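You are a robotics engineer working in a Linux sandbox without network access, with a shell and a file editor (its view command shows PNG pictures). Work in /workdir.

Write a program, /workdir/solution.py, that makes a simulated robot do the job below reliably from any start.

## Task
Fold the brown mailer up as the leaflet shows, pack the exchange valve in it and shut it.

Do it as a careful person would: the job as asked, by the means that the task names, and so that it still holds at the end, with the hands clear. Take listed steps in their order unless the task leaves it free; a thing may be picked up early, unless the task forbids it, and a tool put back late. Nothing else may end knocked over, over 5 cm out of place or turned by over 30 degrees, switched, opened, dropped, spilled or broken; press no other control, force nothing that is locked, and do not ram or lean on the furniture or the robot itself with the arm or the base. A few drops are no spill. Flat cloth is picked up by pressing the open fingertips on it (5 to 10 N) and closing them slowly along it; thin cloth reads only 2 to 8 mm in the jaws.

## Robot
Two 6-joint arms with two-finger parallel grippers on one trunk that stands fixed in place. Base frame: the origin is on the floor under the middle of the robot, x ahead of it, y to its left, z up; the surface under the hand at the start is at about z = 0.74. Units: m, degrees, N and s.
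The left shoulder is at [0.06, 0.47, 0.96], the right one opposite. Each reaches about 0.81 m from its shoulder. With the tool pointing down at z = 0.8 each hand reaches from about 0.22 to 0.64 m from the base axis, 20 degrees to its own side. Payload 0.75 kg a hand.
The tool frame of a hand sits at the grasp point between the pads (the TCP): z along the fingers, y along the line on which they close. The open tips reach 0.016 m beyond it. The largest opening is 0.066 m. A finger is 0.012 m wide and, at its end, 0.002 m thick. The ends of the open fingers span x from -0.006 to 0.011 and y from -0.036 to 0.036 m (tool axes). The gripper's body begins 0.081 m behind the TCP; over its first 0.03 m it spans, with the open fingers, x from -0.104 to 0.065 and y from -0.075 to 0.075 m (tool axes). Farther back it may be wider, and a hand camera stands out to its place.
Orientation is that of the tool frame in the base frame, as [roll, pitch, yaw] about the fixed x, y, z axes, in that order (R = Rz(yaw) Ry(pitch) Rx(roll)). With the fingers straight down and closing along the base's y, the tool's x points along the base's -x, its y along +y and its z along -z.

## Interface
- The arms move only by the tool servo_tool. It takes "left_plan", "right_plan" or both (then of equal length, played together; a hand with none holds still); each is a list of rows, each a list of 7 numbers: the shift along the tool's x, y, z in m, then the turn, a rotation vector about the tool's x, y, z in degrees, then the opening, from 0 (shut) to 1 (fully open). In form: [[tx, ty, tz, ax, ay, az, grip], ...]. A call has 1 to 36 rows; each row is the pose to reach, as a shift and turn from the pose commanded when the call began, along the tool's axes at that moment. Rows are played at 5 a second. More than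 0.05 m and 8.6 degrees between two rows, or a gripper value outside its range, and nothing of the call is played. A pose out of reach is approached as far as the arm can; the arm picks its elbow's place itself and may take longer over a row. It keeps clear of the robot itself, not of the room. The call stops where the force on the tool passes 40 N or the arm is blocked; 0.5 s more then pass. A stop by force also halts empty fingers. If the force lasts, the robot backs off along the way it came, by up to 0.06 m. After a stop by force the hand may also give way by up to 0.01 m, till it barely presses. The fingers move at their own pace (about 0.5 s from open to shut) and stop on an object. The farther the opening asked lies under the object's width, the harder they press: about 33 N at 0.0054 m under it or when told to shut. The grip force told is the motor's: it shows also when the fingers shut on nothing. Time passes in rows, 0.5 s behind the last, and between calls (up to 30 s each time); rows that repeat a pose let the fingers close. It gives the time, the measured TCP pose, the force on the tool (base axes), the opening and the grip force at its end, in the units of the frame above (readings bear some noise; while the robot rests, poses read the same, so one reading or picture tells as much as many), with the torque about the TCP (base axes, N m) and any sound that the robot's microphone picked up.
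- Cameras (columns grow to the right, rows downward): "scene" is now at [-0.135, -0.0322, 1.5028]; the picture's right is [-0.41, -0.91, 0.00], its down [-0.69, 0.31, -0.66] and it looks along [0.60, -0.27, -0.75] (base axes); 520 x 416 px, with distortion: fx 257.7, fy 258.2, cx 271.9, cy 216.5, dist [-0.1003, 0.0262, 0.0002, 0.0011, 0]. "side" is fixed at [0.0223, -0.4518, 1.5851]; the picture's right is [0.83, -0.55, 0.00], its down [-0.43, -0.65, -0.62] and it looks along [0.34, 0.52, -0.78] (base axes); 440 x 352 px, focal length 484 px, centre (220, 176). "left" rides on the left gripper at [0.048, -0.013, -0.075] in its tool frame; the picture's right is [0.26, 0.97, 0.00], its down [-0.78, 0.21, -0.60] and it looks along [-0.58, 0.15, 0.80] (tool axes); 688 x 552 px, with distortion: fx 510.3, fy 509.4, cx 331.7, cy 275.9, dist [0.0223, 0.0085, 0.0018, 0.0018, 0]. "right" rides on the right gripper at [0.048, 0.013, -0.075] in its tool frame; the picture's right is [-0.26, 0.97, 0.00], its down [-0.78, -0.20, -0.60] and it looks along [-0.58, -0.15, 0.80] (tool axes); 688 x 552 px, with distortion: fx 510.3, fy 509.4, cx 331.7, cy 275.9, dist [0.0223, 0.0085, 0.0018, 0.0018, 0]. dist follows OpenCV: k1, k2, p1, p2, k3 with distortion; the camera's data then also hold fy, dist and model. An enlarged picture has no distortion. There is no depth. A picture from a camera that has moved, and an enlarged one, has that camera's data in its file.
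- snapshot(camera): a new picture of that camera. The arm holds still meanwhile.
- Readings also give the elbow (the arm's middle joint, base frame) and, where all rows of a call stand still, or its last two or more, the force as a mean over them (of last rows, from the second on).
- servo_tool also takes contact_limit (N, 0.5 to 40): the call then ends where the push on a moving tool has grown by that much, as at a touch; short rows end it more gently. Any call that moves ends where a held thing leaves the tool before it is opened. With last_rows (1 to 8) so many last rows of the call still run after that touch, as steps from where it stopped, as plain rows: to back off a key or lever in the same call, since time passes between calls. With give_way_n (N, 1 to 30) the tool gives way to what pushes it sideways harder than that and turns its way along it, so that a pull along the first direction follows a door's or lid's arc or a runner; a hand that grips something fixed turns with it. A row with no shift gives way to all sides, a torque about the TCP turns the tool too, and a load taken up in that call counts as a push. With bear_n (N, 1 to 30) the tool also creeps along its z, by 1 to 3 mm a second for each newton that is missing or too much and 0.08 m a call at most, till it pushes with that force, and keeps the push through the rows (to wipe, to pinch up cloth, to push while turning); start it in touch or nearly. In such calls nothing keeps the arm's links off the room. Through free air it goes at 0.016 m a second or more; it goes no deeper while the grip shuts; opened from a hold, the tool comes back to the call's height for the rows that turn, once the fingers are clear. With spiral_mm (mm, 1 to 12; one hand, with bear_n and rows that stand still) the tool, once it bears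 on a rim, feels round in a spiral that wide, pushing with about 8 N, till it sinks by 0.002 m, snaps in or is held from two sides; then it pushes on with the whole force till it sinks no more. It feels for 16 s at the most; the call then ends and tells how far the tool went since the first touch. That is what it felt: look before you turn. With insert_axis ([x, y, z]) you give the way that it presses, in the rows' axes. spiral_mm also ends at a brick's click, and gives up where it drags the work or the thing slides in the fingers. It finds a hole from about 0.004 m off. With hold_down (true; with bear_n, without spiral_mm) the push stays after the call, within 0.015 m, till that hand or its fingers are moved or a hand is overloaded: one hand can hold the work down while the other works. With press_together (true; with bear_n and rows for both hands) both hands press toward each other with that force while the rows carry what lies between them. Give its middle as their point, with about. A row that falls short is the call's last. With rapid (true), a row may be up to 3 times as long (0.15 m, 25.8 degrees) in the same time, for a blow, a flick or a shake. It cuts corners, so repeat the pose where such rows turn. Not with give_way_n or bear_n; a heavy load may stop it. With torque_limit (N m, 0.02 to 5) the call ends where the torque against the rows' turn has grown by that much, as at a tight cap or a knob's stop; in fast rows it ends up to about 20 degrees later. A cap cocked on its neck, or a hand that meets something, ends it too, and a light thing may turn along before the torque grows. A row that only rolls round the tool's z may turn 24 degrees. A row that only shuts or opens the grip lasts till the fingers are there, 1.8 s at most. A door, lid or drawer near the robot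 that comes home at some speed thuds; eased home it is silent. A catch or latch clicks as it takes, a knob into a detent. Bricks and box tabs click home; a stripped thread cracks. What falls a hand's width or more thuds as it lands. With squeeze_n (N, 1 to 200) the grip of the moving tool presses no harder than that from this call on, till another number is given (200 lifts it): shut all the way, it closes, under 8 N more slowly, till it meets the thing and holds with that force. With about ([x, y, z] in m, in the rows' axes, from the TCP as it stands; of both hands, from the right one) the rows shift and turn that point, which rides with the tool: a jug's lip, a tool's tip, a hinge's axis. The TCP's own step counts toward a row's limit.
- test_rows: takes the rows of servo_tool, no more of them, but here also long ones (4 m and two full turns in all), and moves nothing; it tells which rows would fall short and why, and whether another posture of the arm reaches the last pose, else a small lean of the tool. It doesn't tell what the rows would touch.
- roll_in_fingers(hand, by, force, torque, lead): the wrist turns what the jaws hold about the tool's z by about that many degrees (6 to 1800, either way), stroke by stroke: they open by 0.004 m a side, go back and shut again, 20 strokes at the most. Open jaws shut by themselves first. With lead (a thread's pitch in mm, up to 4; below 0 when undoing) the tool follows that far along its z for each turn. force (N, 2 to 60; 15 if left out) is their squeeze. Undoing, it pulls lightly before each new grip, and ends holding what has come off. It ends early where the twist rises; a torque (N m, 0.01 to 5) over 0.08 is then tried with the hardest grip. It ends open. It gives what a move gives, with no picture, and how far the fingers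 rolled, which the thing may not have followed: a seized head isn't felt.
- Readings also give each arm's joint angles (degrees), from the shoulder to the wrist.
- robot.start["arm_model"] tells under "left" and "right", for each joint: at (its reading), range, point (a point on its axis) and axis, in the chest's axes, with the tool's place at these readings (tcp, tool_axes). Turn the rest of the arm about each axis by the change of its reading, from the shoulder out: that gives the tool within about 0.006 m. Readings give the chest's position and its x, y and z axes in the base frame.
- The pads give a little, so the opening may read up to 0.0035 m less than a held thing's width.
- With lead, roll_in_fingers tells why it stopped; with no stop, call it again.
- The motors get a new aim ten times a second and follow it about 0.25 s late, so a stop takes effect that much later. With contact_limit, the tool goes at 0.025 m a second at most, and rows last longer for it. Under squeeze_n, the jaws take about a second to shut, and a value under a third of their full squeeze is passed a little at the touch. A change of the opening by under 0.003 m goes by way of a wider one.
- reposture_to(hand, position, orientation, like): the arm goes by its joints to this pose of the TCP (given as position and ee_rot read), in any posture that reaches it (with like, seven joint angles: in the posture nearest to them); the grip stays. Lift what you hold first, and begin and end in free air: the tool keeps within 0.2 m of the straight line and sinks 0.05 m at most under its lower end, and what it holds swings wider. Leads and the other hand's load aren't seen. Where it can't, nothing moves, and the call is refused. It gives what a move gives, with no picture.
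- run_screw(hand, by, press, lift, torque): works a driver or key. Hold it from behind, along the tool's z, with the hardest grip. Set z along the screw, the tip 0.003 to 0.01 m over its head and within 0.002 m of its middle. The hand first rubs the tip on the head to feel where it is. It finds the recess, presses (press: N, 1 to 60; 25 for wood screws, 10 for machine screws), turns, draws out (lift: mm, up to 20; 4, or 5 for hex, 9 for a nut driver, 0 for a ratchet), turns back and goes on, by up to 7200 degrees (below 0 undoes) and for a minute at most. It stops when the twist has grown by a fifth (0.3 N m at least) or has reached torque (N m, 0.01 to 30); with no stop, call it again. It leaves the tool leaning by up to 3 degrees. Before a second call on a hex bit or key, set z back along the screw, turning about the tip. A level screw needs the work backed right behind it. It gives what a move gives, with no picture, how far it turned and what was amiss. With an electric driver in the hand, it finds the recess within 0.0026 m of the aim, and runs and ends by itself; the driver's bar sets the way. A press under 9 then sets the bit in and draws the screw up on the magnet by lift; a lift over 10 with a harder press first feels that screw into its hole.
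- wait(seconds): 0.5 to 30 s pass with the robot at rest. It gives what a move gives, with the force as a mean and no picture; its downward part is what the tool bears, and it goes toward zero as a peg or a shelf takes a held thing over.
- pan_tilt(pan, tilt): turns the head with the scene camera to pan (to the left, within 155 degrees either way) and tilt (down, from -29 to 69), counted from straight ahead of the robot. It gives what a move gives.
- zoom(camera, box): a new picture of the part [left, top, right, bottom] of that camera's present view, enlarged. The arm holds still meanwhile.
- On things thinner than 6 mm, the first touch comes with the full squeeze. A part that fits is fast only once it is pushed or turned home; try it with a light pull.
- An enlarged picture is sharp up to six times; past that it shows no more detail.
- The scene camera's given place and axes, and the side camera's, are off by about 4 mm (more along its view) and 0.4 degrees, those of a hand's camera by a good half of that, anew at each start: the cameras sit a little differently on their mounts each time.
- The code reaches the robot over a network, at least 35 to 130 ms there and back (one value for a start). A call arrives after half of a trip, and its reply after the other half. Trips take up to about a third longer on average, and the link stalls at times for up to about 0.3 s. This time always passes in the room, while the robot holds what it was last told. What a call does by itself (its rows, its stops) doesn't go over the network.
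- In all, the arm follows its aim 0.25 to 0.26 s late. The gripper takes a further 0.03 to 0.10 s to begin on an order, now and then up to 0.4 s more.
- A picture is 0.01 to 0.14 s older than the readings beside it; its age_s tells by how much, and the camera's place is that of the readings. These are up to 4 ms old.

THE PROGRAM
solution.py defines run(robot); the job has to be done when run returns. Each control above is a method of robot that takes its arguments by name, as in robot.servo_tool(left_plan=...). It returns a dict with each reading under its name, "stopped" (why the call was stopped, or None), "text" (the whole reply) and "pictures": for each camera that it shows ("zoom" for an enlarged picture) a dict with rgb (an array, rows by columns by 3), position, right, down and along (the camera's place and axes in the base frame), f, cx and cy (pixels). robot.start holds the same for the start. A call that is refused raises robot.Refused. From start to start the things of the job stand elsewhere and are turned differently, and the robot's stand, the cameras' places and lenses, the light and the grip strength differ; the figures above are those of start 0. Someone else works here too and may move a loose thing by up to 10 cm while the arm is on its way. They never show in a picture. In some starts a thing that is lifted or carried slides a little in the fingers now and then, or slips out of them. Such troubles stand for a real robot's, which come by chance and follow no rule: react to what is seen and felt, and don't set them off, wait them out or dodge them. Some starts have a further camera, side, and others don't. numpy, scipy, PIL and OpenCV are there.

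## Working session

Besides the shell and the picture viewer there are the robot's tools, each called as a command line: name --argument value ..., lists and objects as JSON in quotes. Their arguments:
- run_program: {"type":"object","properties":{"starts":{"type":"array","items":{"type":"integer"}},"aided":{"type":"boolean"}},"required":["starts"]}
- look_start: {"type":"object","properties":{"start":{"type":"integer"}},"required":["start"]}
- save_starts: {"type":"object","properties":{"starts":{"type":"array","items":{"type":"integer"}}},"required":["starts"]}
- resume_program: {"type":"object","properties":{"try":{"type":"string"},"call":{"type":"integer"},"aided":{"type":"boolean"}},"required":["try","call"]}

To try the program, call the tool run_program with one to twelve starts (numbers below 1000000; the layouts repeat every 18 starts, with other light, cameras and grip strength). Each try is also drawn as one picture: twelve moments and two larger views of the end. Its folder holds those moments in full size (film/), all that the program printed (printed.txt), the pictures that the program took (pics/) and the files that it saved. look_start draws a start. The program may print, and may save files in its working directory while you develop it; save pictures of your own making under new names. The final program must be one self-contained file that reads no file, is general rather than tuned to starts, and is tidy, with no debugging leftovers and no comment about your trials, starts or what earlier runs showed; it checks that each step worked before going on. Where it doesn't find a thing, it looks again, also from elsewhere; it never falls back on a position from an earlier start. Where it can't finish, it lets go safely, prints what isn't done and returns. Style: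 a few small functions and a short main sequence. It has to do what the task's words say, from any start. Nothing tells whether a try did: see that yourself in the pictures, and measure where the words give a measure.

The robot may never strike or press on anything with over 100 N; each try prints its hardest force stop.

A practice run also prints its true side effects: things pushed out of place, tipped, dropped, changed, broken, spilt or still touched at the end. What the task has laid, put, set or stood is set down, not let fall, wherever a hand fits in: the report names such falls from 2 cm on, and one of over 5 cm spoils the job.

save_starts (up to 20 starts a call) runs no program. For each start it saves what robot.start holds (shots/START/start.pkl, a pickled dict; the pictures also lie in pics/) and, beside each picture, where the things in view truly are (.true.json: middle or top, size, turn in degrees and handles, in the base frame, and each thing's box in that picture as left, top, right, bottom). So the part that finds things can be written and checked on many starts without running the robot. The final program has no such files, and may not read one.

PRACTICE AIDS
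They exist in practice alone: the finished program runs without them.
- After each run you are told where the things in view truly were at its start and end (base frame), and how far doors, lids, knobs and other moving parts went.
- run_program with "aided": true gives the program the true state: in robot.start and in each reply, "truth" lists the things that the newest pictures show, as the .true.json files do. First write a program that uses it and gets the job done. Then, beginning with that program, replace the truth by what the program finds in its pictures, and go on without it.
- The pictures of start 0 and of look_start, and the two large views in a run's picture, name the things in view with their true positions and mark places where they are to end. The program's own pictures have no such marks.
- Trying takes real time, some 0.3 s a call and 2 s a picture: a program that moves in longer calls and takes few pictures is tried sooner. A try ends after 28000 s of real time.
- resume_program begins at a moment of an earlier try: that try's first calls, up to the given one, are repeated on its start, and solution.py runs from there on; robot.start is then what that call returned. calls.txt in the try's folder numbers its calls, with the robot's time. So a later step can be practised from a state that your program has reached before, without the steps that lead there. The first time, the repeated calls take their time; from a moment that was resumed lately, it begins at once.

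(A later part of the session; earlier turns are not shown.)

```bash
cd /workdir; cat solution.py | sed -n 1,520p
```

```text
"""Folds the roll-end mailer as its leaflet shows, packs the exchange valve and shuts the lid.

Lengths are in mm and angles in degrees. Most poses are given in the box frame: its origin is on the
table under the middle of the box's bottom, X points to the right, Y to the lid and Z up.
"""
import re

import cv2
import numpy as np
from scipy.spatial.transform import Rotation

TABLE = 740.0
LEFT, RIGHT = -1, 1
SIDES = (LEFT, RIGHT)
NAME = {LEFT: 'left', RIGHT: 'right'}


class Trouble(Exception):
    """A step did not go as it should."""


# ---------------------------------------------------------------- poses

def vec(*values):
    return np.array(values, float)


def unit(v):
    return np.asarray(v, float) / np.linalg.norm(v)


def turn(rotvec):
    return cv2.Rodrigues(np.radians(np.asarray(rotvec, float)))[0]


def rotvec(R):
    return Rotation.from_matrix(R).as_rotvec(degrees=True)


def rx(a):
    return turn([a, 0, 0])


def ry(a):
    return turn([0, a, 0])


def rz(a):
    return turn([0, 0, a])


def pose(p=(0, 0, 0), R=np.eye(3)):
    T = np.eye(4)
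    T[:3, :3], T[:3, 3] = R, p
    return T


def place(x, y, yaw):
    """A pose on the table, in the base frame."""
    return pose((x, y, TABLE), rz(yaw))


def heading(T):
    return np.degrees(np.arctan2(T[1, 0], T[0, 0]))


def carry(T, points):
    return np.asarray(points, float) @ T[:3, :3].T + T[:3, 3]


def tool(side, out=0, back=0, spin=0):
    """Fingers down, closing along Y, camera outward; then spun, leaned outward and leaned back."""
    return rx(-back) @ ry(side * out) @ rz(side * spin) @ np.diag([side, -side, -1.0])


# ---------------------------------------------------------------- the mailer

CARD = 3.0
WALL = [(-95, 59), (95, 59), (95, 117), (-95, 117)]
NOTCH = [(10.6, 117), (9, 111), (5, 107.5), (0, 106.3), (-5, 107.5), (-9, 111), (-10.6, 117)]
EAR = [(95, 62.4), (146, 62.4), (149.8, 66), (149.8, 99.2), (124, 113.3), (95, 115.3)]
INNER = [(163, 57), (219, 53.5), (219, 42.5), (222.3, 40.5), (222.3, 22), (219, 20)]
WING = [(87.2, 119.3), (94, 120), (100, 122.7), (106, 127), (112, 133), (124, 148.5), (136, 168),
        (136, 207.5), (87.2, 224.5)]
FLAP = [(82.5, 231.3), (82.5, 260), (81, 269), (76, 277), (69, 281.7), (60, 283)]


def panels():
    """name -> (parent, direction away from the crease, the crease's place on it, outline when flat)"""
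    def rect(x0, x1, y0, y1):
        return np.array([(x0, y0), (x1, y0), (x1, y1), (x0, y1)], float)

    table = {
        'bottom': (None, (0, 0), 0, rect(-98.3, 98.3, -59, 59)),
        'front': ('bottom', (0, -1), 59, np.array(WALL[:3] + NOTCH + WALL[3:]) * (1, -1)),
        'back': ('bottom', (0, 1), 59, rect(-95, 95, 59, 117.2)),
        'lid': ('back', (0, 1), 117.2, rect(-87.2, 87.2, 117.2, 231.3)),
        'flap': ('lid', (0, 1), 231.3, np.vstack([FLAP, np.array(FLAP[::-1]) * (-1, 1)]))}
    for s in SIDES:
        for name, parent, at, outline in (
                ('front ear', 'front', 95, np.array(EAR) * (1, -1)),
                ('back ear', 'back', 95, np.array(EAR)),
                ('outer', 'bottom', 98.3, rect(98.3, 156.4, -60.5, 60.5)),
                ('top', ('outer', s), 156.4, rect(156.4, 163, -57, 57)),
                ('inner', ('top', s), 163, np.vstack([INNER, np.array(INNER[::-1]) * (1, -1)])),
                ('wing', 'lid', 87.2, np.array(WING))):
            table[name, s] = (parent, (s, 0), at, outline * (s, 1))
    return table


PANELS = panels()


def side_creases(side):
    return ('outer', side), ('top', side), ('inner', side)


def folded(name, angles):
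    """Takes a panel from the flat blank to where it is with the creases at these angles."""
    parent, away, at, _ = PANELS[name]
    if parent is None:
        return np.eye(4)
    R = turn(vec(away[1], -away[0], 0) * angles.get(name, 0))
    crease = vec(away[0] * at, away[1] * at, CARD / 2)
    return folded(parent, angles) @ pose(crease - R @ crease, R)


# ---------------------------------------------------------------- the arms

UPPER, ELBOW_SET, FOREARM, HAND, TIP, JAWS = 300.0, 60.0, 300.0, 215.6, 16.0, 66.0
FLANGE = ry(90)
SAG = vec(0, .17, .15, .8, .5, .5)          # degrees a joint hangs, per N m of weight
SOFT = vec(.53, .23, .215, 1, .7, 1.2)      # degrees a joint gives, per N m of load
STICK = vec(.25, .15, .42, .12, .12, .25)   # degrees a joint trails by its friction
STICK_LOAD = vec(0, .085, 0, 0, 0, 0)       # and per N m of weight
LOWEST, HIGHEST = vec(-175, -104, 2, -175, -105, -175), vec(175, 70, 178, 175, 126, 175)


def shoulder(side):
    return vec(60, -470 * side, 960)


def chain(side, q):
    """The pose of the fingertips, and a point and the axis of each joint."""
    top = shoulder(side)
    R0 = rz(side * q[0])
    R1 = R0 @ ry(q[1])
    R2 = R1 @ ry(q[2] - 90)
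    R3 = R2 @ rx(side * q[3])
    R4 = R3 @ ry(q[4])
    R = R4 @ rx(side * q[5]) @ FLANGE
    elbow = top + R1 @ (ELBOW_SET, 0, UPPER)
    wrist = elbow + FOREARM * R2[:, 0]
    axes = [side * R0[:, 2], R0[:, 1], R1[:, 1], side * R2[:, 0], R3[:, 1], side * R4[:, 0]]
    return pose(wrist + HAND * R[:, 2], R), np.array([top, top, elbow, wrist, wrist, wrist]), np.array(axes)


def joints_for(side, T):
    """The two sets of joint angles that put the fingertips at T: with the wrist bent as usual, and flipped."""
    d = T[:3, 3] - HAND * T[:3, 2] - shoulder(side)
    reach, upper = np.linalg.norm(d), np.hypot(ELBOW_SET, UPPER)
    if reach > upper + FOREARM:
        raise Trouble(f'a place is out of the {NAME[side]} arm\'s reach')
    bend = np.degrees(np.arctan2(ELBOW_SET, UPPER))
    q0 = np.degrees(np.arctan2(d[1], d[0]))
    q1 = 90 - bend - np.degrees(np.arctan2(d[2], np.hypot(d[0], d[1]))
                                + np.arccos((upper ** 2 + reach ** 2 - FOREARM ** 2) / (2 * upper * reach)))
    q2 = 180 + bend - np.degrees(np.arccos((upper ** 2 + FOREARM ** 2 - reach ** 2) / (2 * upper * FOREARM)))
    a, b, c = Rotation.from_matrix((rz(q0) @ ry(q1 + q2 - 90)).T @ T[:3, :3] @ FLANGE.T).as_euler('XYX', True)
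    return np.array([(side * q0, q1, q2, side * a, b, side * c),
                     (side * q0, q1, q2, side * (a - 180 * np.sign(a)), -b, side * (c - 180 * np.sign(c)))])


def nearest(postures, q):
    return postures[np.abs(postures - q).sum(1).argmin()]


class Arm:
    """One arm: how its readings differ from the truth, and what it was last told."""

    def __init__(self, side, reading):
        self.side, self.name = side, NAME[side]
        self.offset, self.base, self.holds = np.zeros(6), np.eye(4), 0
        self.rest(reading)

    def rest(self, reading):
        """At the start and after a stop, the arm is told to be where it is."""
        self.play, self.force = np.zeros(6), np.zeros(3)
        self.q = self.read(reading)
        self.told = chain(self.side, self.q)[0]
        self.grip = min(JAWS, 1000 * reading[self.name + '_width'])

    def read(self, reading):
        """The joint angles; the tool's pose gives them with more digits."""
        rough = np.delete(reading[self.name + '_joint angles'], 2)
        R = Rotation.from_euler('xyz', reading[self.name + '_ee_rot'], degrees=True).as_matrix()
        T = pose(1000 * vec(*reading[self.name + '_position']) + TIP * R[:, 2], R)
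        fine = nearest(joints_for(self.side, T), rough)
        return (fine + rough) / 2 if np.abs(fine - rough).max() < 1 else rough

    def true_pose(self, q):
        return self.base @ chain(self.side, q + self.offset)[0]

    def solve(self, T):
        """The joint readings at which the fingertips truly are at T."""
        return joints_for(self.side, np.linalg.inv(self.base) @ T) - self.offset

    def order(self):
        """The pose to ask for, so that the soft joints come to rest at self.q, pushing with self.force."""
        T, points, axes = chain(self.side, self.q)
        masses = ((1, .8, points[1:3].mean(0)), (2, .7, points[2:4].mean(0)),
                  (5, .85, points[3] + 75 * T[:3, 2] - 10 * T[:3, 0]))
        weight = sum(np.cross(axes, at - points)[:, 2] * -9.81e-3 * kg * (np.arange(6) <= last)
                     for last, kg, at in masses)
        load = np.cross(axes, T[:3, 3] - points) @ self.force / 1000
        lead = SOFT * load - SAG * weight + self.play * (STICK + STICK_LOAD * np.abs(weight))
        if np.any(self.q + lead < LOWEST) or np.any(self.q + lead > HIGHEST):
            raise Trouble(f'a joint of the {self.name} arm would reach its end')
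        return chain(self.side, self.q + lead)[0]


def tcp(T):
    return (T[:3, 3] - TIP * T[:3, 2]) / 1000


def one_row(T, goal):
    """As much of the way from one pose to another as a row may go."""
    shift, spin = goal[:3, 3] - T[:3, 3], rotvec(T[:3, :3].T @ goal[:3, :3])
    part = 1 / max(1, np.linalg.norm(shift) / 47, np.linalg.norm(spin) / 8.4)
    return pose(T[:3, 3] + part * shift, T[:3, :3] @ turn(part * spin))


class Cell:
    """The robot with both arms, and what is known of the mailer."""

    def __init__(self, robot):
        self.robot, self.reading = robot, robot.start
        self.arms = {s: Arm(s, robot.start) for s in SIDES}
        self.box, self.angles, self.valve = place(360, 0, -90), dict.fromkeys(PANELS, 0.0), None
        self.head, self.overview, self.clicked = np.eye(4), None, False

    def call(self, control, **arguments):
        reply = getattr(self.robot, control)(**arguments)
        if 'left_position' in reply:
            self.reading = reply
        self.clicked |= bool(re.search(r'heard:.*click', reply.get('text', '')))
        return reply

    def tips(self, side):
        """Where the fingertips are, in the box frame."""
        arm = self.arms[side]
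        return np.linalg.inv(self.box) @ arm.true_pose(arm.read(self.reading))

    def aim(self, side):
        """Where the fingertips were sent, in the box frame."""
        arm = self.arms[side]
        return np.linalg.inv(self.box) @ arm.true_pose(arm.q)

    def width(self, side):
        return 1000 * self.reading[NAME[side] + '_width']

    def jump(self, side, T, flip=False):
        """Goes by the joints, through free air, to a pose in the base frame; flip bends the wrist the other way."""
        arm = self.arms[side]
        q = arm.solve(T)[int(flip)]
        arm.play, arm.q, arm.force = np.sign(q - arm.read(self.reading)), q, np.zeros(3)
        T = arm.told = arm.order()
        self.call('reposture_to', hand=arm.name, position=tcp(T).tolist(), like=np.insert(q, 2, 0).tolist(),
                  orientation=Rotation.from_matrix(T[:3, :3]).as_euler('xyz', True).tolist())

    def steps(self, side, way, speed):
        """Cuts a list of waypoints into rows of (pose, opening, force), all in the box frame."""
        arm, rows = self.arms[side], []
        T, grip, force = self.aim(side), arm.grip, self.box[:3, :3].T @ arm.force
        for point in way:
            goal = point['T'] if 'T' in point else pose(point.get('p', T[:3, 3]), point.get('R', T[:3, :3]))
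            shift = goal[:3, 3] + point.get('by', 0) - T[:3, 3]
            spin = rotvec(T[:3, :3].T @ goal[:3, :3])
            opening, push = point.get('grip', grip) - grip, np.subtract(point.get('force', force), force)
            count = max(point.get('rows', 1), int(np.ceil(max(
                np.linalg.norm(shift) * 5 / point.get('speed', speed) + np.linalg.norm(push) / 10,
                np.linalg.norm(spin) / 6.5 + np.linalg.norm(push) / 20))))
            rows += [(pose(T[:3, 3] + shift * k, T[:3, :3] @ turn(spin * k)), grip + opening * k, force + push * k)
                     for k in np.arange(1, count + 1) / count]
            T, grip, force = rows[-1]
        return rows

    def plan(self, side, rows):
        """Turns rows into those that servo_tool takes."""
        arm = self.arms[side]
        start, plan = arm.told, []
        for T, arm.grip, force in rows:
            q = nearest(arm.solve(self.box @ T), arm.q)
            arm.play = np.clip(arm.play + (q - arm.q) / .08, -1, 1)
            arm.q, arm.force = q, self.box[:3, :3] @ force
            arm.holds *= arm.grip < 1
            goal = arm.told = one_row(arm.told, arm.order())
            plan.append([*(start[:3, :3].T @ (tcp(goal) - tcp(start))),
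                         *rotvec(start[:3, :3].T @ goal[:3, :3]), np.clip(arm.grip / JAWS, 0, 1)])
        return np.round(plan, 6).tolist()

    def move(self, ways, speed=150, **options):
        """Moves the hands along their waypoints: dicts of T or p and R, by, grip, force, rows and speed."""
        rows = {s: self.steps(s, way, speed) for s, way in ways.items()}
        while count := max(map(len, rows.values())):
            rows = {s: own + own[-1:] * (count - len(own)) for s, own in rows.items()}
            plans = {NAME[s] + '_plan': self.plan(s, own[:36]) for s, own in rows.items()}
            stopped = self.call('servo_tool', **plans, **options)['stopped']
            if any(self.width(s) < arm.holds for s, arm in self.arms.items()):
                raise Trouble('a hand has lost its hold')
            if not stopped:
                rows = {s: own[36:] for s, own in rows.items()}
                continue
            if 'left the tool' not in stopped:
                raise Trouble(f'a move was stopped ({stopped})')
            # Card that slides between the fingers counts as a thing let go, and both arms go slack where they are.
            row = int(re.search(r'in row (\d+)|$', stopped).group(1) or 36)
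            left = {s: rows[s][min(row, count) - 1:] if s in rows else self.steps(s, [{}], speed) for s in SIDES}
            for s, arm in self.arms.items():
                arm.rest(self.reading)
                arm.grip = left[s][0][1]
            rows = {s: self.steps(s, [{}] + [dict(T=T, grip=grip, force=force) for T, grip, force in own], 200)
                    for s, own in left.items()}


# ---------------------------------------------------------------- sight

SLAB_EDGE, SLAB_TOP = 180, 835      # the robot's own slab, which hides the near edge of the table
SLOTS = [np.array([(89.6, 19), (94, 19), (94, 43.6), (89.6, 43.6)]) * (x, y) for x in SIDES for y in SIDES]
MAP_SIZE = 320


def panel_map():
    """The flat blank at two pixels to the mm: the number of the panel there, or -1."""
    numbers = np.full((4 * MAP_SIZE, 4 * MAP_SIZE), -1, np.int16)
    for number, outline in [(k, p[3]) for k, p in enumerate(PANELS.values())] + [(-1, slot) for slot in SLOTS]:
        cv2.fillPoly(numbers, [np.round(2 * (outline + MAP_SIZE)).astype(np.int32)], number)
    return numbers


PANEL_MAP = panel_map()


def panel_at(points):
    cell = np.clip(np.round(2 * (points[..., :2] + MAP_SIZE)), 0, 4 * MAP_SIZE - 1).astype(int)
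    return PANEL_MAP[cell[..., 1], cell[..., 0]]


def rim():
    """Points along all edges: their panel, place, direction, outward direction and the crease they lie on."""
    names, rows = list(PANELS), []
    for own, loop in [(k, p[3]) for k, p in enumerate(PANELS.values())] + [(0, slot) for slot in SLOTS]:
        for a, b in zip(loop, np.roll(loop, -1, 0)):
            along, count = unit(b - a), round(np.linalg.norm(b - a) / 5)
            for p in a + (b - a) * (np.arange(count)[:, None] + .5) / count:
                out = along[::-1] * (1, -1)
                out *= 1 if panel_at(p - 1.5 * out) == own else -1
                other = panel_at(p + out)
                joined = other >= 0 and PANELS[names[max(own, other)]][0] == names[min(own, other)]
                rows.append((own, p, along, out, max(own, other) if joined else 0))
    return [np.array(column) for column in zip(*rows)]


RIM_PANEL, RIM, RIM_ALONG, RIM_OUT, RIM_CREASE = rim()


class Picture:
    """A picture without distortion, and the pose of its camera in the base frame."""

    def __init__(self, data, correction=np.eye(4)):
        self.f, self.centre, rgb = data['f'], vec(data['cx'], data['cy']) - .5, np.asarray(data['rgb'])
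        if 'dist' in data:
            lens = np.array([(self.f, 0, self.centre[0]), (0, self.f, self.centre[1]), (0, 0, 1)])
            rgb = cv2.undistort(rgb, lens + np.diag([0, data['fy'] - self.f, 0]), vec(*data['dist']), None, lens)
        axes = Rotation.from_matrix(np.column_stack([data['right'], data['down'], data['along']])).as_matrix()
        self.pose = pose(1000 * vec(*data['position']), axes) @ correction
        red, _, blue = cv2.split(cv2.GaussianBlur(rgb.astype(np.float32), (0, 0), .7))
        brown = np.clip(((red - blue) / (red + blue + 20) - .09) / .06, 0, 1)
        card = np.median(red[(brown == 1) & (red > 70)]) if (brown * red).max() > 70 else 160
        dark = cv2.morphologyEx((red < .27 * card).astype(np.uint8), cv2.MORPH_OPEN, np.ones((7, 7)))
        clear = 1 - cv2.dilate(dark, np.ones((7, 7)))
        self.layers = np.dstack([red / card, blue / card, brown, clear]).astype(np.float32)

    def pixels(self, points, camera):
        local = (points - camera[:3, 3]) @ camera[:3, :3]
        return self.centre + self.f * local[..., :2] / np.maximum(local[..., 2:], 1)

    def from_above(self, image, grid):
        """Samples one of the picture's layers at a grid of points in the base frame."""
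        return cv2.remap(image, self.pixels(grid, self.pose).astype(np.float32), None, cv2.INTER_LINEAR)


class Outline:
    """Those of the mailer's edges that a camera would see."""

    def __init__(self, picture, camera, box, angles):
        self.picture, self.chosen = picture, slice(None)
        frames = self.frames(box, angles)
        back = np.linalg.inv(frames)
        eyes = back[:, :3] @ camera[:, 3]
        self.flat = np.c_[RIM, CARD * (eyes[RIM_PANEL, 2] > CARD / 2), np.ones(len(RIM))]
        points = self.points(frames)
        rays = (points @ back[:, :3, :3].transpose(0, 2, 1)) + back[:, None, :3, 3] - eyes[:, None]
        part = (CARD / 2 - eyes[:, None, 2]) / (rays[..., 2] + 1e-9)
        number = np.arange(len(PANELS))[:, None]
        hidden = (panel_at(eyes[:, None] + part[..., None] * rays) == number) & (part > 0) & (part < .997)
        eye = camera[:3, 3]
        behind_slab = (eye + (points - eye) * ((SLAB_TOP - eye[2]) / (points[:, 2:] - eye[2])))[:, 0] < SLAB_EDGE + 8
        bent = np.array([abs(angles.get(name, 0)) > 35 or name == 'bottom' for name in PANELS])
        self.at = picture.pixels(points, camera)
        along, out = (picture.pixels(points + (frames[RIM_PANEL, :3, :2] @ way[..., None])[..., 0], camera) - self.at
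                      for way in (RIM_ALONG, RIM_OUT))
        normal = along[:, ::-1] * (1, -1) / (np.linalg.norm(along, axis=1, keepdims=True) + 1e-9)
        normal *= np.sign((normal * out).sum(1, keepdims=True))
        self.chosen = (~(hidden & (number != RIM_PANEL)).any(0) & bent[RIM_CREASE]
                       & ~(behind_slab & (points[:, 2] < SLAB_TOP))
                       & (self.at > 3).all(1) & (self.at < vec(*picture.layers.shape[1::-1]) - 4).all(1))
        self.at, self.normal = self.at[self.chosen], normal[self.chosen]

    @staticmethod
    def frames(box, angles):
        return box @ np.array([folded(name, angles) for name in PANELS])

    def points(self, frames):
        return (frames[RIM_PANEL[self.chosen], :3] @ self.flat[self.chosen, :, None])[..., 0]

    def moved(self, camera, box, angles):
        """How many pixels each point moves outward when the model changes to this."""
        return ((self.picture.pixels(self.points(self.frames(box, angles)), camera) - self.at) * self.normal).sum(1)

    def search(self, reach):
        """Looks across each edge for the rim of brown card: how far out it is, how plain, and if the view is clear."""
        if not len(self.at):
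            return np.zeros((3, 0))
        step = max(.5, reach / 16)
        offsets = np.arange(-round(reach / step) - 3, round(reach / step) + 4) * step
        line = cv2.remap(self.picture.layers, (self.at[:, None] + self.normal[:, None] * offsets[:, None])
                         .astype(np.float32), None, cv2.INTER_LINEAR)
        inside, outside = (line[:, 1:-5] + line[:, :-6]) / 2, (line[:, 5:-1] + line[:, 6:]) / 2
        clear = inside[..., 3] * outside[..., 3]
        strength = np.linalg.norm((inside - outside)[..., :2], axis=2) * inside[..., 2] * clear
        if reach > 10:
            strength = (inside[..., 2] - outside[..., 2]).clip(0) * clear
        offsets = offsets[3:-3]
        best = (strength * np.exp(-(offsets / reach) ** 2)).argmax(1)[:, None]
        peak = np.take_along_axis(strength, best, 1)
        near = (strength - .6 * peak).clip(0) * (np.abs(offsets - offsets[best]) <= 3 * step) + 1e-12
        return near @ offsets / near.sum(1), peak[:, 0], clear[:, len(offsets) // 2]

    def support(self, reach=2):
        """For each point, from -1 (no edge is there) to 1 (one is); 0 where the robot is in the way."""
        _, strength, clear = self.search(reach)
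        return np.clip(np.log((strength + .01) / .11), -1, 1) * clear


def fit(pictures, model, spread, reaches, x=None):
    """Changes the numbers x until the model's edges lie on those in the pictures.

    model(x) gives (camera, box, angles) for each picture; spread tells how far each number may be from zero.
    """
    x = np.zeros(len(spread)) if x is None else x
    for reach in reaches:
        outlines = [Outline(picture, *view) for picture, view in zip(pictures, model(x))]
        gap, strength, _ = np.hstack([outline.search(reach) for outline in outlines])
        slopes = np.column_stack([np.hstack([outline.moved(*view) for outline, view in zip(outlines, model(x + d))])
                                  for d in .1 * np.eye(len(x))]) / .1
        noise, change = max(.6, reach / 5), np.zeros(len(x))
        for _ in range(4):
            weight = np.clip(strength / .25, 0, 1) ** 2 / (noise ** 2 + (gap - slopes @ change) ** 2) / 4
            change = np.linalg.solve(slopes.T * weight @ slopes + np.diag(spread ** -2),
                                     slopes.T * weight @ gap - x / spread ** 2)
        x = x + change
    return x


def agreement(pictures, views):
    """The share of the model's edges in clear view that the pictures show."""
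    support = np.hstack([Outline(picture, *view).support() for picture, view in zip(pictures, views)])
    return (support > 0).sum() / max(100, (support != 0).sum())


def grid(frame, size, step, height):
    """Rows of points on a level square round a frame's origin."""
    x, y = np.meshgrid(*[np.arange(-round(size / step), round(size / step) + 1) * step] * 2)
    return carry(frame, np.dstack([x, y, np.full(x.shape, height)]))


def silhouette(picture, frame, solids, size, step, height):
    """What some solids, given by their corners in a frame, hide of the grid there."""
    eye, half = carry(np.linalg.inv(frame), picture.pose[:3, 3]), round(size / step)
    shape = np.zeros((2 * half + 1, 2 * half + 1), np.uint8)
    for corners in solids:
        p = eye + (corners - eye) * (height - eye[2]) / (corners[:, 2:] - eye[2])
        cv2.fillConvexPoly(shape, cv2.convexHull(np.round(8 * (p[:, :2] / step + half)).astype(np.int32)), 1, shift=3)
    return shape


def match(picture, image, pattern, near, reach, step, height, yaws):
    """Where a pattern, seen from above, fits a layer of the picture best; and how well, up to 1."""
    best = (-np.inf, None)
    for yaw in yaws:
        frame = place(*near, yaw)
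        shape = pattern(frame).astype(np.float32)
        points = grid(frame, reach + step * (len(shape) // 2), step, height)
        scores = cv2.matchTemplate(picture.from_above(image, points), shape, cv2.TM_CCORR) / shape.clip(0).sum()
        _, score, _, at = cv2.minMaxLoc(scores)
        if score > best[0]:
            best = score, frame @ pose((*(vec(*at) - len(scores) // 2) * step, 0))
    return best[::-1]


def solids(angles):
    return [carry(folded(name, angles), [(*p, z) for p in outline for z in (0, CARD)])
            for name, (*_, outline) in PANELS.items()]


def search_mailer(picture, angles):
    """Finds the mailer by the shape that it hides of the table."""
    def pattern(frame):
        shape = silhouette(picture, frame, parts, 390, 6, CARD)
```

```bash
cd /workdir; cat solution.py | sed -n 520,960p
```

```text
        shape = silhouette(picture, frame, parts, 390, 6, CARD)
        return 2.0 * shape - cv2.dilate(shape, np.ones((7, 7)))

    parts = solids(angles)
    return match(picture, picture.layers[..., 2].copy(), pattern, (340, 80), 300, 6, CARD, range(-150, -29, 3))


def block(xs, ys, zs):
    return np.array([(x, y, z) for x in xs for y in ys for z in zs], float)


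def search_valve(picture):
    """Finds the valve by its two white end blocks and its blue body."""
    def pattern(frame):
        tops, ends, body = (silhouette(picture, frame, parts, 95, step, 30) for parts in (
            [block((s * 44, s * 66), (-25, 25), (46,)) for s in SIDES],
            [block((s * 44, s * 66), (-25, 25), (0, 46)) for s in SIDES], [block((-42, -20), (-15, 15), (15, 42))]))
        white = (tops + ends * (1 - body)) / 2
        around = cv2.dilate(ends, np.ones((2 * round(5 / step) + 1,) * 2)) - ends
        return np.dstack([white - around * white.sum() / around.sum(), body * (1 - tops)])

    red, blue, *_ = cv2.split(picture.layers)
    image = np.dstack([np.minimum(red, blue), np.clip(((blue - red) / (blue + red + .1) - .2) / .2, 0, 1)])
    where, yaws = place(420, -100, 0), np.arange(0, 360, 6)
    for reach, step in ((340, 4), (20, 2), (4, 1)):
        where, quality = match(picture, image, pattern, where[:2, 3], reach, step, 30, yaws)
        yaws = heading(where) + np.arange(-6, 7) * step / 2
    return where, quality


def shifted(box, x):
    return box @ pose((x[0], x[1], 0), rz(x[2]))


def score(pictures, box, angles, reach=2):
    return sum(Outline(picture, picture.pose, box, angles).support(reach).sum() for picture in pictures)


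def cover(picture, box, angles):
    """How many square cm of brown the model covers in a picture, less those of anything else."""
    image = (2 * picture.layers[..., 2] - 1) * picture.layers[..., 3]
    shape = silhouette(picture, box, solids(angles), 400, 4, CARD)
    return .16 * (picture.from_above(image, grid(box, 400, 4, CARD)) * shape).sum()


def scan(pictures, box, angles, name, span):
    """The angle of one crease, within a span round the present one, at which the pictures show most edges."""
    step = 2 if name in ('back', 'lid') else 3
    tried = [a for a in angles[name] + step * np.arange(-(span // step), span // step + 1) if -45 < a < 135]
    return max(tried, key=lambda a: score(pictures, box, {**angles, name: a}, 3) - .08 * abs(a - angles[name]))


def refine(pictures, box, angles, loose, reaches):
    """Fits the mailer's place and its creases; those named in loose may change more than the others."""
    names = list(PANELS)[1:]

    def state(x):
        return shifted(box, x), {name: angles[name] + change for name, change in zip(names, x[3:])}

    spread = vec(20, 20, 10, *[8 if name in loose else 1.5 for name in names])
    return state(fit(pictures, lambda x: [(p.pose, *state(x)) for p in pictures], spread, reaches))


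def track(pictures, box, angles, guesses):
    """Follows the mailer from how it last was; each guess tells how some creases may have changed since."""
    found = []
    for guess in guesses:
        now = {**angles, **guess}
        here = shifted(box, fit(pictures, lambda x: [(p.pose, shifted(box, x), now) for p in pictures],
                                vec(20, 20, 10), (20, 12, 8, 5, 3)))
        for name in [*guess, *guess]:
            now[name] = scan(pictures, here, now, name, 18)
        found.append(refine(pictures, here, now, guess, (8, 6, 4, 3, 2, 2)))
    return max(found, key=lambda state: score(pictures, *state) + cover(pictures[0], *state))


# ---------------------------------------------------------------- looking

OVERVIEW, WIDE_VIEW = (140, 110, 400, 318), (70, 60, 470, 380)
# Joint angles at which a hand's camera looks at the blank from different sides.
VIEWS = ((35, -5, 125, -20, 25, -90), (35, 15, 120, -85, -15, -55), (80, 15, 115, -80, 40, -140),
         (55, 25, 70, -25, 95, -70), (50, 30, 70, 10, 90, 25), (85, -5, 110, -20, 70, 10), (85, 15, 120, 75, -50, 90))


def zoom(c, box):
    return Picture(c.call('zoom', camera='scene', box=[int(v) for v in box])['pictures']['zoom'], c.head)


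def close_up(c):
    """A picture that the mailer nearly fills."""
    extent = np.mgrid[-240:241:480, -130:291:420, 0:1].reshape(3, -1).T
    if c.angles['back'] > 45:
        extent = np.array([(-240, -100, 0), (240, -100, 0), (-150, 100, 240), (150, 100, 240)])
    at = OVERVIEW[:2] + c.overview.pixels(carry(c.box, extent), c.overview.pose) / 2
    middle, half = (at.max(0) + at.min(0)) / 2, max(np.ptp(at, axis=0) / (10, 8)) * vec(5, 4)
    return zoom(c, np.r_[middle - half, middle + half])


def snapshot(c, arm):
    return Picture(c.call('snapshot', camera=arm.name)['pictures'][arm.name])


def table_views(c):
    """The usual picture of the table; then, with the arms drawn back, a wider one and one from each hand."""
    c.overview = zoom(c, OVERVIEW)
    yield c.overview
    for s in SIDES:
        c.jump(s, place(330, -430 * s, -90) @ pose((0, 0, 260), tool(s)))
    yield zoom(c, WIDE_VIEW)
    for s, arm in c.arms.items():
        picture, q = snapshot(c, arm), arm.read(c.reading)
        picture.pose = arm.true_pose(q) @ np.linalg.inv(chain(s, q)[0]) @ picture.pose
        yield picture


def find(c, name, search, least):
    for picture in table_views(c):
        where, quality = search(picture)
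        if quality > least:
            return where
    raise Trouble(f'the {name} is not to be seen')


def find_mailer(c):
    c.box = find(c, 'mailer', lambda picture: search_mailer(picture, c.angles), .55)


def find_valve(c):
    """Gives the valve's place in the box frame."""
    c.valve = find(c, 'valve', search_valve, .33)
    return np.linalg.inv(c.box) @ c.valve


def look(c, *guesses):
    """Brings the mailer's place and creases up to date; if it is not near where it was, it is searched for."""
    for lost in (False, True):
        if lost:
            find_mailer(c)
        picture = close_up(c)
        box, angles = track([picture], c.box, c.angles, guesses or [{}])
        if agreement([picture], [(picture.pose, box, angles)]) > .65:
            c.box, c.angles = box, angles
            return
    raise Trouble('the mailer does not look as it should')


def survey(c):
    """Finds the blank, and corrects the scene camera's pose by its known shape."""
    for s in SIDES:
        enter(c, s, tool(s, 25))
    c.call('pan_tilt', pan=0, tilt=52)
    find_mailer(c)
    pictures = [c.overview, close_up(c)]

    def model(x):
        return [(p.pose @ pose(x[3:6], turn(x[6:])), shifted(c.box, x), {}) for p in pictures]

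    x = fit(pictures, model, vec(50, 50, 20, 4, 4, 6, .4, .4, .4), (12, 8, 5, 3, 2, 2))
    c.box, c.head = shifted(c.box, x), pose(x[3:6], turn(x[6:]))


def calibrate(c, side):
    """Finds how an arm's readings differ from the truth, from its hand camera's pictures of the flat blank."""
    arm, pictures, postures, blank = c.arms[side], [], [], c.box
    arm.offset, arm.base = np.zeros(6), np.eye(4)
    for q in VIEWS:
        c.jump(side, chain(side, q)[0], q[4] < 0)
        postures.append(arm.read(c.call('wait', seconds=.7)))
        pictures.append(snapshot(c, arm))
    mounts = [np.linalg.inv(chain(side, q)[0]) @ p.pose for q, p in zip(postures, pictures)]

    def model(x):
        arm.offset = x[:6]
        arm.base = pose(shoulder(side) + x[6:9], turn((*x[9:11], 0))) @ pose(-shoulder(side))
        return [(arm.true_pose(q) @ mount @ pose(x[11:14], turn(x[14:])), blank, {})
                for q, mount in zip(postures, mounts)]

    spread = vec(3, 1, 1, 4, 4, 4, 10, 10, 4, .4, .4, 2.5, 2.5, 2.5, .25, .25, .25)
    quality = agreement(pictures, model(fit(pictures, model, spread, (90, 70, 50, 35, 24, 16, 10, 6, 4, 3, 2, 2))))
    c.jump(side, place(345, -290 * side, -90) @ pose((0, 0, 200), tool(side, 25)))
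    look(c)
    return quality > .7 and apart(blank, c.box) < 3


def apart(a, b):
    """How far two places of the mailer lie apart, at its side walls."""
    return np.linalg.norm(carry(a - b, [(-200, 0, 0), (200, 0, 0)]), axis=1).max()


# ---------------------------------------------------------------- moves

FREE = dict(force=(0, 0, 0), rows=2)
WALL_PLACE, VALVE_ASIDE = place(420, 0, -90), place(576, -290, -90)


def corner(R, grip=0, toward=(0, 0, -1)):
    """From the middle of the fingertips to the lowest inner corner of the finger that lies that way."""
    y = R[:, 1] * np.sign(R[:, 1] @ toward + 1e-9)
    return y * grip / 2 + R[:, 0] * (2.5 + 6 * np.clip(-10 * R[2, 0], -1, 1))


def rest_place(side):
    return vec(side * 290, -15, 200)


def enter(c, side, R, flip=False):
    """Takes up an orientation out at the side, where the hand has room to swing."""
    for detour in (tool(side, 25), tool(side, 50), None):
        try:
            return c.jump(side, c.box @ pose(rest_place(side), R), flip)
        except c.robot.Refused:
            if detour is None:
                raise
            c.jump(side, c.box @ pose(rest_place(side) + (0, 0, 30), detour))


def grab(c, side, way, least=1, most=4.5):
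    """Goes along the waypoints, shuts the jaws and checks that they hold something of the right width."""
    c.move({side: way + [dict(grip=0, rows=5), dict(rows=2)]})
    if not least < c.width(side) < most:
        raise Trouble(f'the {NAME[side]} hand has missed its grip')
    c.arms[side].holds = least


def back_off(c, s):
    """Sets the valve down if the hand holds it, lets go and goes out of the way, back along the fingers."""
    arm = c.arms[s]
    loaded, arm.holds = 20 < arm.holds < c.width(s), 0
    if loaded:
        c.move({s: [dict(by=vec(0, 0, 12 - c.aim(s)[2, 3]), grip=0)]}, contact_limit=15)
    T = c.aim(s)
    if np.linalg.norm(T[:3, 3] - rest_place(s)) > 60:
        c.move({s: [dict(grip=min(JAWS, arm.grip + 15 * (arm.grip > 1)), rows=3), dict(T=T @ pose((0, 0, -75))),
                    dict(by=vec(s * 40, 0, 50)), dict(p=rest_place(s))]}, speed=100, squeeze_n=200)
    enter(c, s, tool(s, 25))


def withdraw(c):
    """Takes both hands out of the way after a step has gone wrong; one that is held up tries again."""
    for arm in c.arms.values():
        arm.holds *= 20 < arm.holds < c.width(arm.side)
        arm.rest(c.reading)
    busy = list(SIDES)
    for s in 3 * SIDES:
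        try:
            if s in busy:
                back_off(c, s)
                busy.remove(s)
        except (Trouble, c.robot.Refused):
            for arm in c.arms.values():
                arm.rest(c.reading)


def press(c, spots, force):
    """Puts shut fingertips on the card and presses; spots gives a point and an orientation for each hand."""
    ways = {}
    for s, (spot, R) in spots.items():
        enter(c, s, R)
        p = vec(0, 0, 2 * abs(R[2, 1])) + spot - corner(R)
        ways[s] = [dict(p=(p[0] + s * 40, p[1] - 30, 125), grip=0), dict(p=p + (0, 0, 10)), dict(p=p, speed=30),
                   dict(force=(0, 0, -force), rows=3)]
    c.move(ways)


def hold_bottom(c, s, force=22):
    """One hand holds the box down by its bottom, leaning away from the other's work."""
    press(c, {s: ((s * 22, -15, CARD), tool(s, 29, -7, 180))}, force)


def let_go(c, *sides):
    c.move({s: [FREE, dict(by=vec(0, 0, 10), speed=50), dict(by=vec(s * 40, -25, 110)),
                dict(p=rest_place(s), speed=190)] for s in sides})


def slide(c, goal, forces):
    """Both hands move on as they are, and take the blank along."""
    step = np.linalg.inv(c.box) @ goal
    ways = {}
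    for s in SIDES:
        T = step @ c.aim(s)
        rub = -.4 * forces[s][2] * unit(T[:3, 3] - c.aim(s)[:3, 3])
        ways[s] = [dict(force=forces[s] + rub, rows=3), dict(T=T, rows=20), dict(force=forces[s], rows=2)]
    c.move(ways, speed=190)
    c.box = goal


def drag(c, goal):
    """Slides the mailer over the table, with the fingertips on two spots that are in easy reach all the way."""
    blank = c.angles['back'] < 20
    flat = ((128, 0), (195, 0), (0, 0), (64, 0), (122, 85), (108, 185))[:6 if blank else 2]
    spots = np.array([(s * x, y, CARD) if c.angles['outer', s] < 45 else (s * 95, -25, 61)
                      for s in SIDES for x, y in flat])
    x, y, _ = np.stack([carry(T, spots) for T in (c.box, goal)]).T
    left, right = ((np.hypot(x - 360, y + 140 * s) + 20 * (290 - x).clip(0)).max(1) for s in SIDES)
    cost = left[:, None] + right + 20 * (255 - (y[:, None] - y).min(2)).clip(0)
    R = rz((heading(goal) - heading(c.box)) / 2)
    best = np.unravel_index(cost.argmin(), cost.shape)
    press(c, {s: (spots[k], R @ tool(s, 29, 10 if blank else -5)) for s, k in zip(SIDES, best)}, 6)
    slide(c, goal, {s: (0, 0, -6) for s in SIDES})
    let_go(c, *SIDES)


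def scoop(side, lean, back=0):
    """Closing along X with the camera to the back, leaned so that the outer finger is a ramp."""
    return ry(side * lean) @ tool(side, 0, back, 90)


def push_edge(c, side, spot, R):
    """Sets the outer fingertip on the table and pushes it against a cut edge; the other hand takes up the push.

    Gives the way from the spot on the edge to the middle of the fingertips.
    """
    inward, hold = vec(-side, 0, 0), c.box[:3, :3].T @ c.arms[-side].force
    off = -corner(R, 40, -inward)
    start = spot - 5 * inward + off
    enter(c, side, R, flip=True)
    c.move({side: [dict(p=start + (0, 0, 110), grip=40), dict(p=start + (0, 0, 8)), dict(p=start, speed=20),
                   dict(force=(0, 0, -5), rows=2)]})
    off[2] = c.tips(side)[2, 3]
    c.move({side: [dict(p=spot - 5 * inward + off, force=4 * inward - (0, 0, 5), rows=2), dict(p=spot + off, rows=3),
                   dict(force=13 * inward - (0, 0, 5), rows=4)],
            -side: [dict(rows=5), dict(force=hold - 8 * inward, rows=4)]})
    return off


def raise_wing(c):
    """Lifts the left wing by friction: the fingertip keeps pushing on its edge and swings up round the crease."""
    wing, spot = ('wing', LEFT), vec(-136, 188, 0)
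    press(c, {RIGHT: ((-5, 185, CARD), tool(RIGHT, 35, -15))}, 15)
    off, way = push_edge(c, LEFT, spot, scoop(LEFT, 15, 4)), [dict(force=(13, 0, 0), rows=2)]
    for a in range(3, 40, 3):
        T, lift = folded(wing, {wing: a}), np.interp(a, (0, 15, 25, 45), (1.3, 4.3, 4.3, 2.4))
        way.append(dict(p=carry(T, spot) + off, force=T[:3, :3] @ (13, 0, lift)))
    c.move({LEFT: way + [dict(rows=8)]})
    c.move({LEFT: [FREE, dict(by=vec(-30, 0, 25), speed=80), dict(by=vec(-30, 0, 80)), dict(p=rest_place(LEFT))],
            RIGHT: [dict(force=(0, 0, -15), rows=2)]})
    let_go(c, RIGHT)


def wing_grasp(back, wing, depth=111):
    """The left hand's pose when it pinches the left wing, with the back wall and the wing at these angles."""
    T = folded(('wing', LEFT), {'back': back, ('wing', LEFT): wing})
    return T @ pose((-depth, 182, CARD / 2), rx(-90) @ tool(LEFT, 78))


def leading_wing(back, lift, down):
    """The left hand leads the back wall to an angle by the wing, which it flattens on the way."""
    wing = np.interp(back, (10, 45, 90, 145), (36, 3, 0, -18))
    return dict(T=wing_grasp(back, wing), force=rx(back) @ (0, -down, lift))


def pinch_wing(c):
    """Slides a finger under the lifted wing and pinches it, while the right hand holds the bottom down."""
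    press(c, {RIGHT: ((-30, -10, CARD), tool(RIGHT, 25, -3, 15))}, 15)
    T = wing_grasp(0, 36)
    R = T[:3, :3]
    under = vec(-112, 182, 1) - corner(R, 56)
    enter(c, LEFT, R, flip=True)
    grab(c, LEFT, [dict(p=under + (-45, 0, 70), grip=56), dict(p=under + (-40, 0, 8)),
                   dict(p=under + (-35, 0, 0), speed=30), dict(p=under, speed=50), dict(T=T, grip=0, rows=7)])


def fold_back(c):
    """Leads the back wall far over by the wing and presses it down, so that it springs back to upright."""
    pinch_wing(c)
    c.move({LEFT: [leading_wing(a, np.interp(a, (0, 15, 25, 45), (.5, 3, 3, 1.6)), -1) for a in range(3, 82, 3)]})
    slide(c, WALL_PLACE, {LEFT: (0, -1.5, 0), RIGHT: (0, 0, -6)})
    c.move({LEFT: [leading_wing(81, 1.5, 4)]})
    let_go(c, RIGHT)
    c.move({LEFT: [leading_wing(a, 1.5, np.interp(a, (95, 152), (5, 2))) for a in range(84, 153, 4)]})
    press(c, {RIGHT: ((20, 11, 34), tool(RIGHT, 25, 5))}, 3)
    c.move({RIGHT: [dict(by=vec(0, -7, -12), force=(0, 0, -6), speed=20), dict(rows=3)]})
    c.move({RIGHT: [dict(force=(0, 0, -12), rows=3), dict(rows=3)]})
    c.call('wait', seconds=12)
    c.move({RIGHT: [FREE, dict(by=vec(0, 10, 20), speed=50)]})
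    let_go(c, RIGHT)
    c.move({LEFT: [leading_wing(a, 0, 3) for a in range(148, 87, -6)] + [leading_wing(85, 0, 0)]})
    c.move({LEFT: [dict(grip=40, rows=3), dict(by=vec(-70, 0, 0)), dict(p=rest_place(LEFT))]})


def tipped(angle):
    """The blank tipped up about its back crease."""
    R = rx(-angle)
    return pose((0, 59, 0) - R @ (0, 59, 0), R)


def raise_front(c):
    """Tips the blank up by the wing, so that the right hand can pinch the front wall and bend it up."""
    hold = wing_grasp(c.angles['back'], 5)
    enter(c, LEFT, hold[:3, :3], flip=True)
    grab(c, LEFT, [dict(p=hold[:3, 3] - (70, 0, 0), grip=45), dict(T=hold, speed=80)])
    c.move({LEFT: [dict(T=tipped(a) @ hold) for a in range(3, 31, 3)]})

    def at(tip, a, down=0):
        T = tipped(tip) @ folded('front', {'front': a}) @ pose((40, -84, CARD / 2), rx(90) @ tool(RIGHT))
        return dict(T=T, force=(0, 0, -down))

    T = at(15, 21)['T']
    enter(c, RIGHT, T[:3, :3])
    grab(c, RIGHT, [dict(p=T[:3, 3] + (190, 25, 80), grip=JAWS), dict(p=T[:3, 3] + (140, 12, 8)), dict(T=T)])
    c.move({RIGHT: [at(15 - k, 21 + 3 * k, 3) for k in range(1, 16)],
            LEFT: [dict(T=wing_grasp(c.angles['back'] - 30 + 2.8 * k, 5)) for k in range(1, 16)]})
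    c.move({LEFT: [dict(T=wing_grasp(86, 5)), dict(grip=45, rows=3), dict(by=vec(-70, 0, 0)),
                   dict(p=rest_place(LEFT))]})
    c.move({RIGHT: [at(0, a, 3) for a in range(69, 109, 3)]})
    c.call('wait', seconds=2)
    c.move({RIGHT: [at(0, a, 1) for a in range(100, 59, -5)]
            + [dict(grip=25, force=(0, 0, 0), rows=3), dict(by=vec(0, -22, 40)), dict(by=vec(60, 0, 80)),
               dict(p=rest_place(RIGHT))]})


def fold_front(c):
    """Pushes the front wall far over and holds it there, so that it springs back to upright."""
    press(c, {RIGHT: ((108, 14, CARD), tool(RIGHT, 40))}, 14)
    R = tool(LEFT, 10, -20)
    enter(c, LEFT, R)

    def at(a, push=0):
        T = folded('front', {'front': a})
        return dict(p=carry(T, (35, -104, 0)) - corner(R, 25, (0, -1, 0)), force=T[:3, 2] * push)

    first = at(30)['p']
    c.move({LEFT: [dict(p=(-120, -130, 150), grip=25), dict(p=first + (0, 0, 60)), dict(p=first, speed=80)]
            + [at(a, 3.5 * (a > 45)) for a in range(36, 157, 6)]})
    c.move({LEFT: [at(156, 8), dict(rows=3)]})
    c.call('wait', seconds=12)
    c.move({LEFT: [at(a) for a in range(145, 69, -15)]
            + [dict(by=vec(0, -10, 45)), dict(p=(-150, -110, 150)), dict(p=rest_place(LEFT))]})
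    let_go(c, RIGHT)


def on_ear(c, wall, s, angle, push=0):
    """A low-lying finger behind an ear's end; pushed higher up, the wall would tip and jam the ear on the side."""
    def blend(start, end):
        return np.interp(angle, (30, 130), (start, end))

    T = folded((wall + ' ear', s), {wall: blend(c.angles[wall], min(84, c.angles[wall])), (wall + ' ear', s): angle})
    if wall == 'back':
        spot, R = (s * 134, 92, -6), rz(blend(0, -35 * s)) @ tool(s, blend(58, 55))
    else:
        spot, R = (s * blend(140, 134), blend(-77, -88), -6), tool(s, 54)
```

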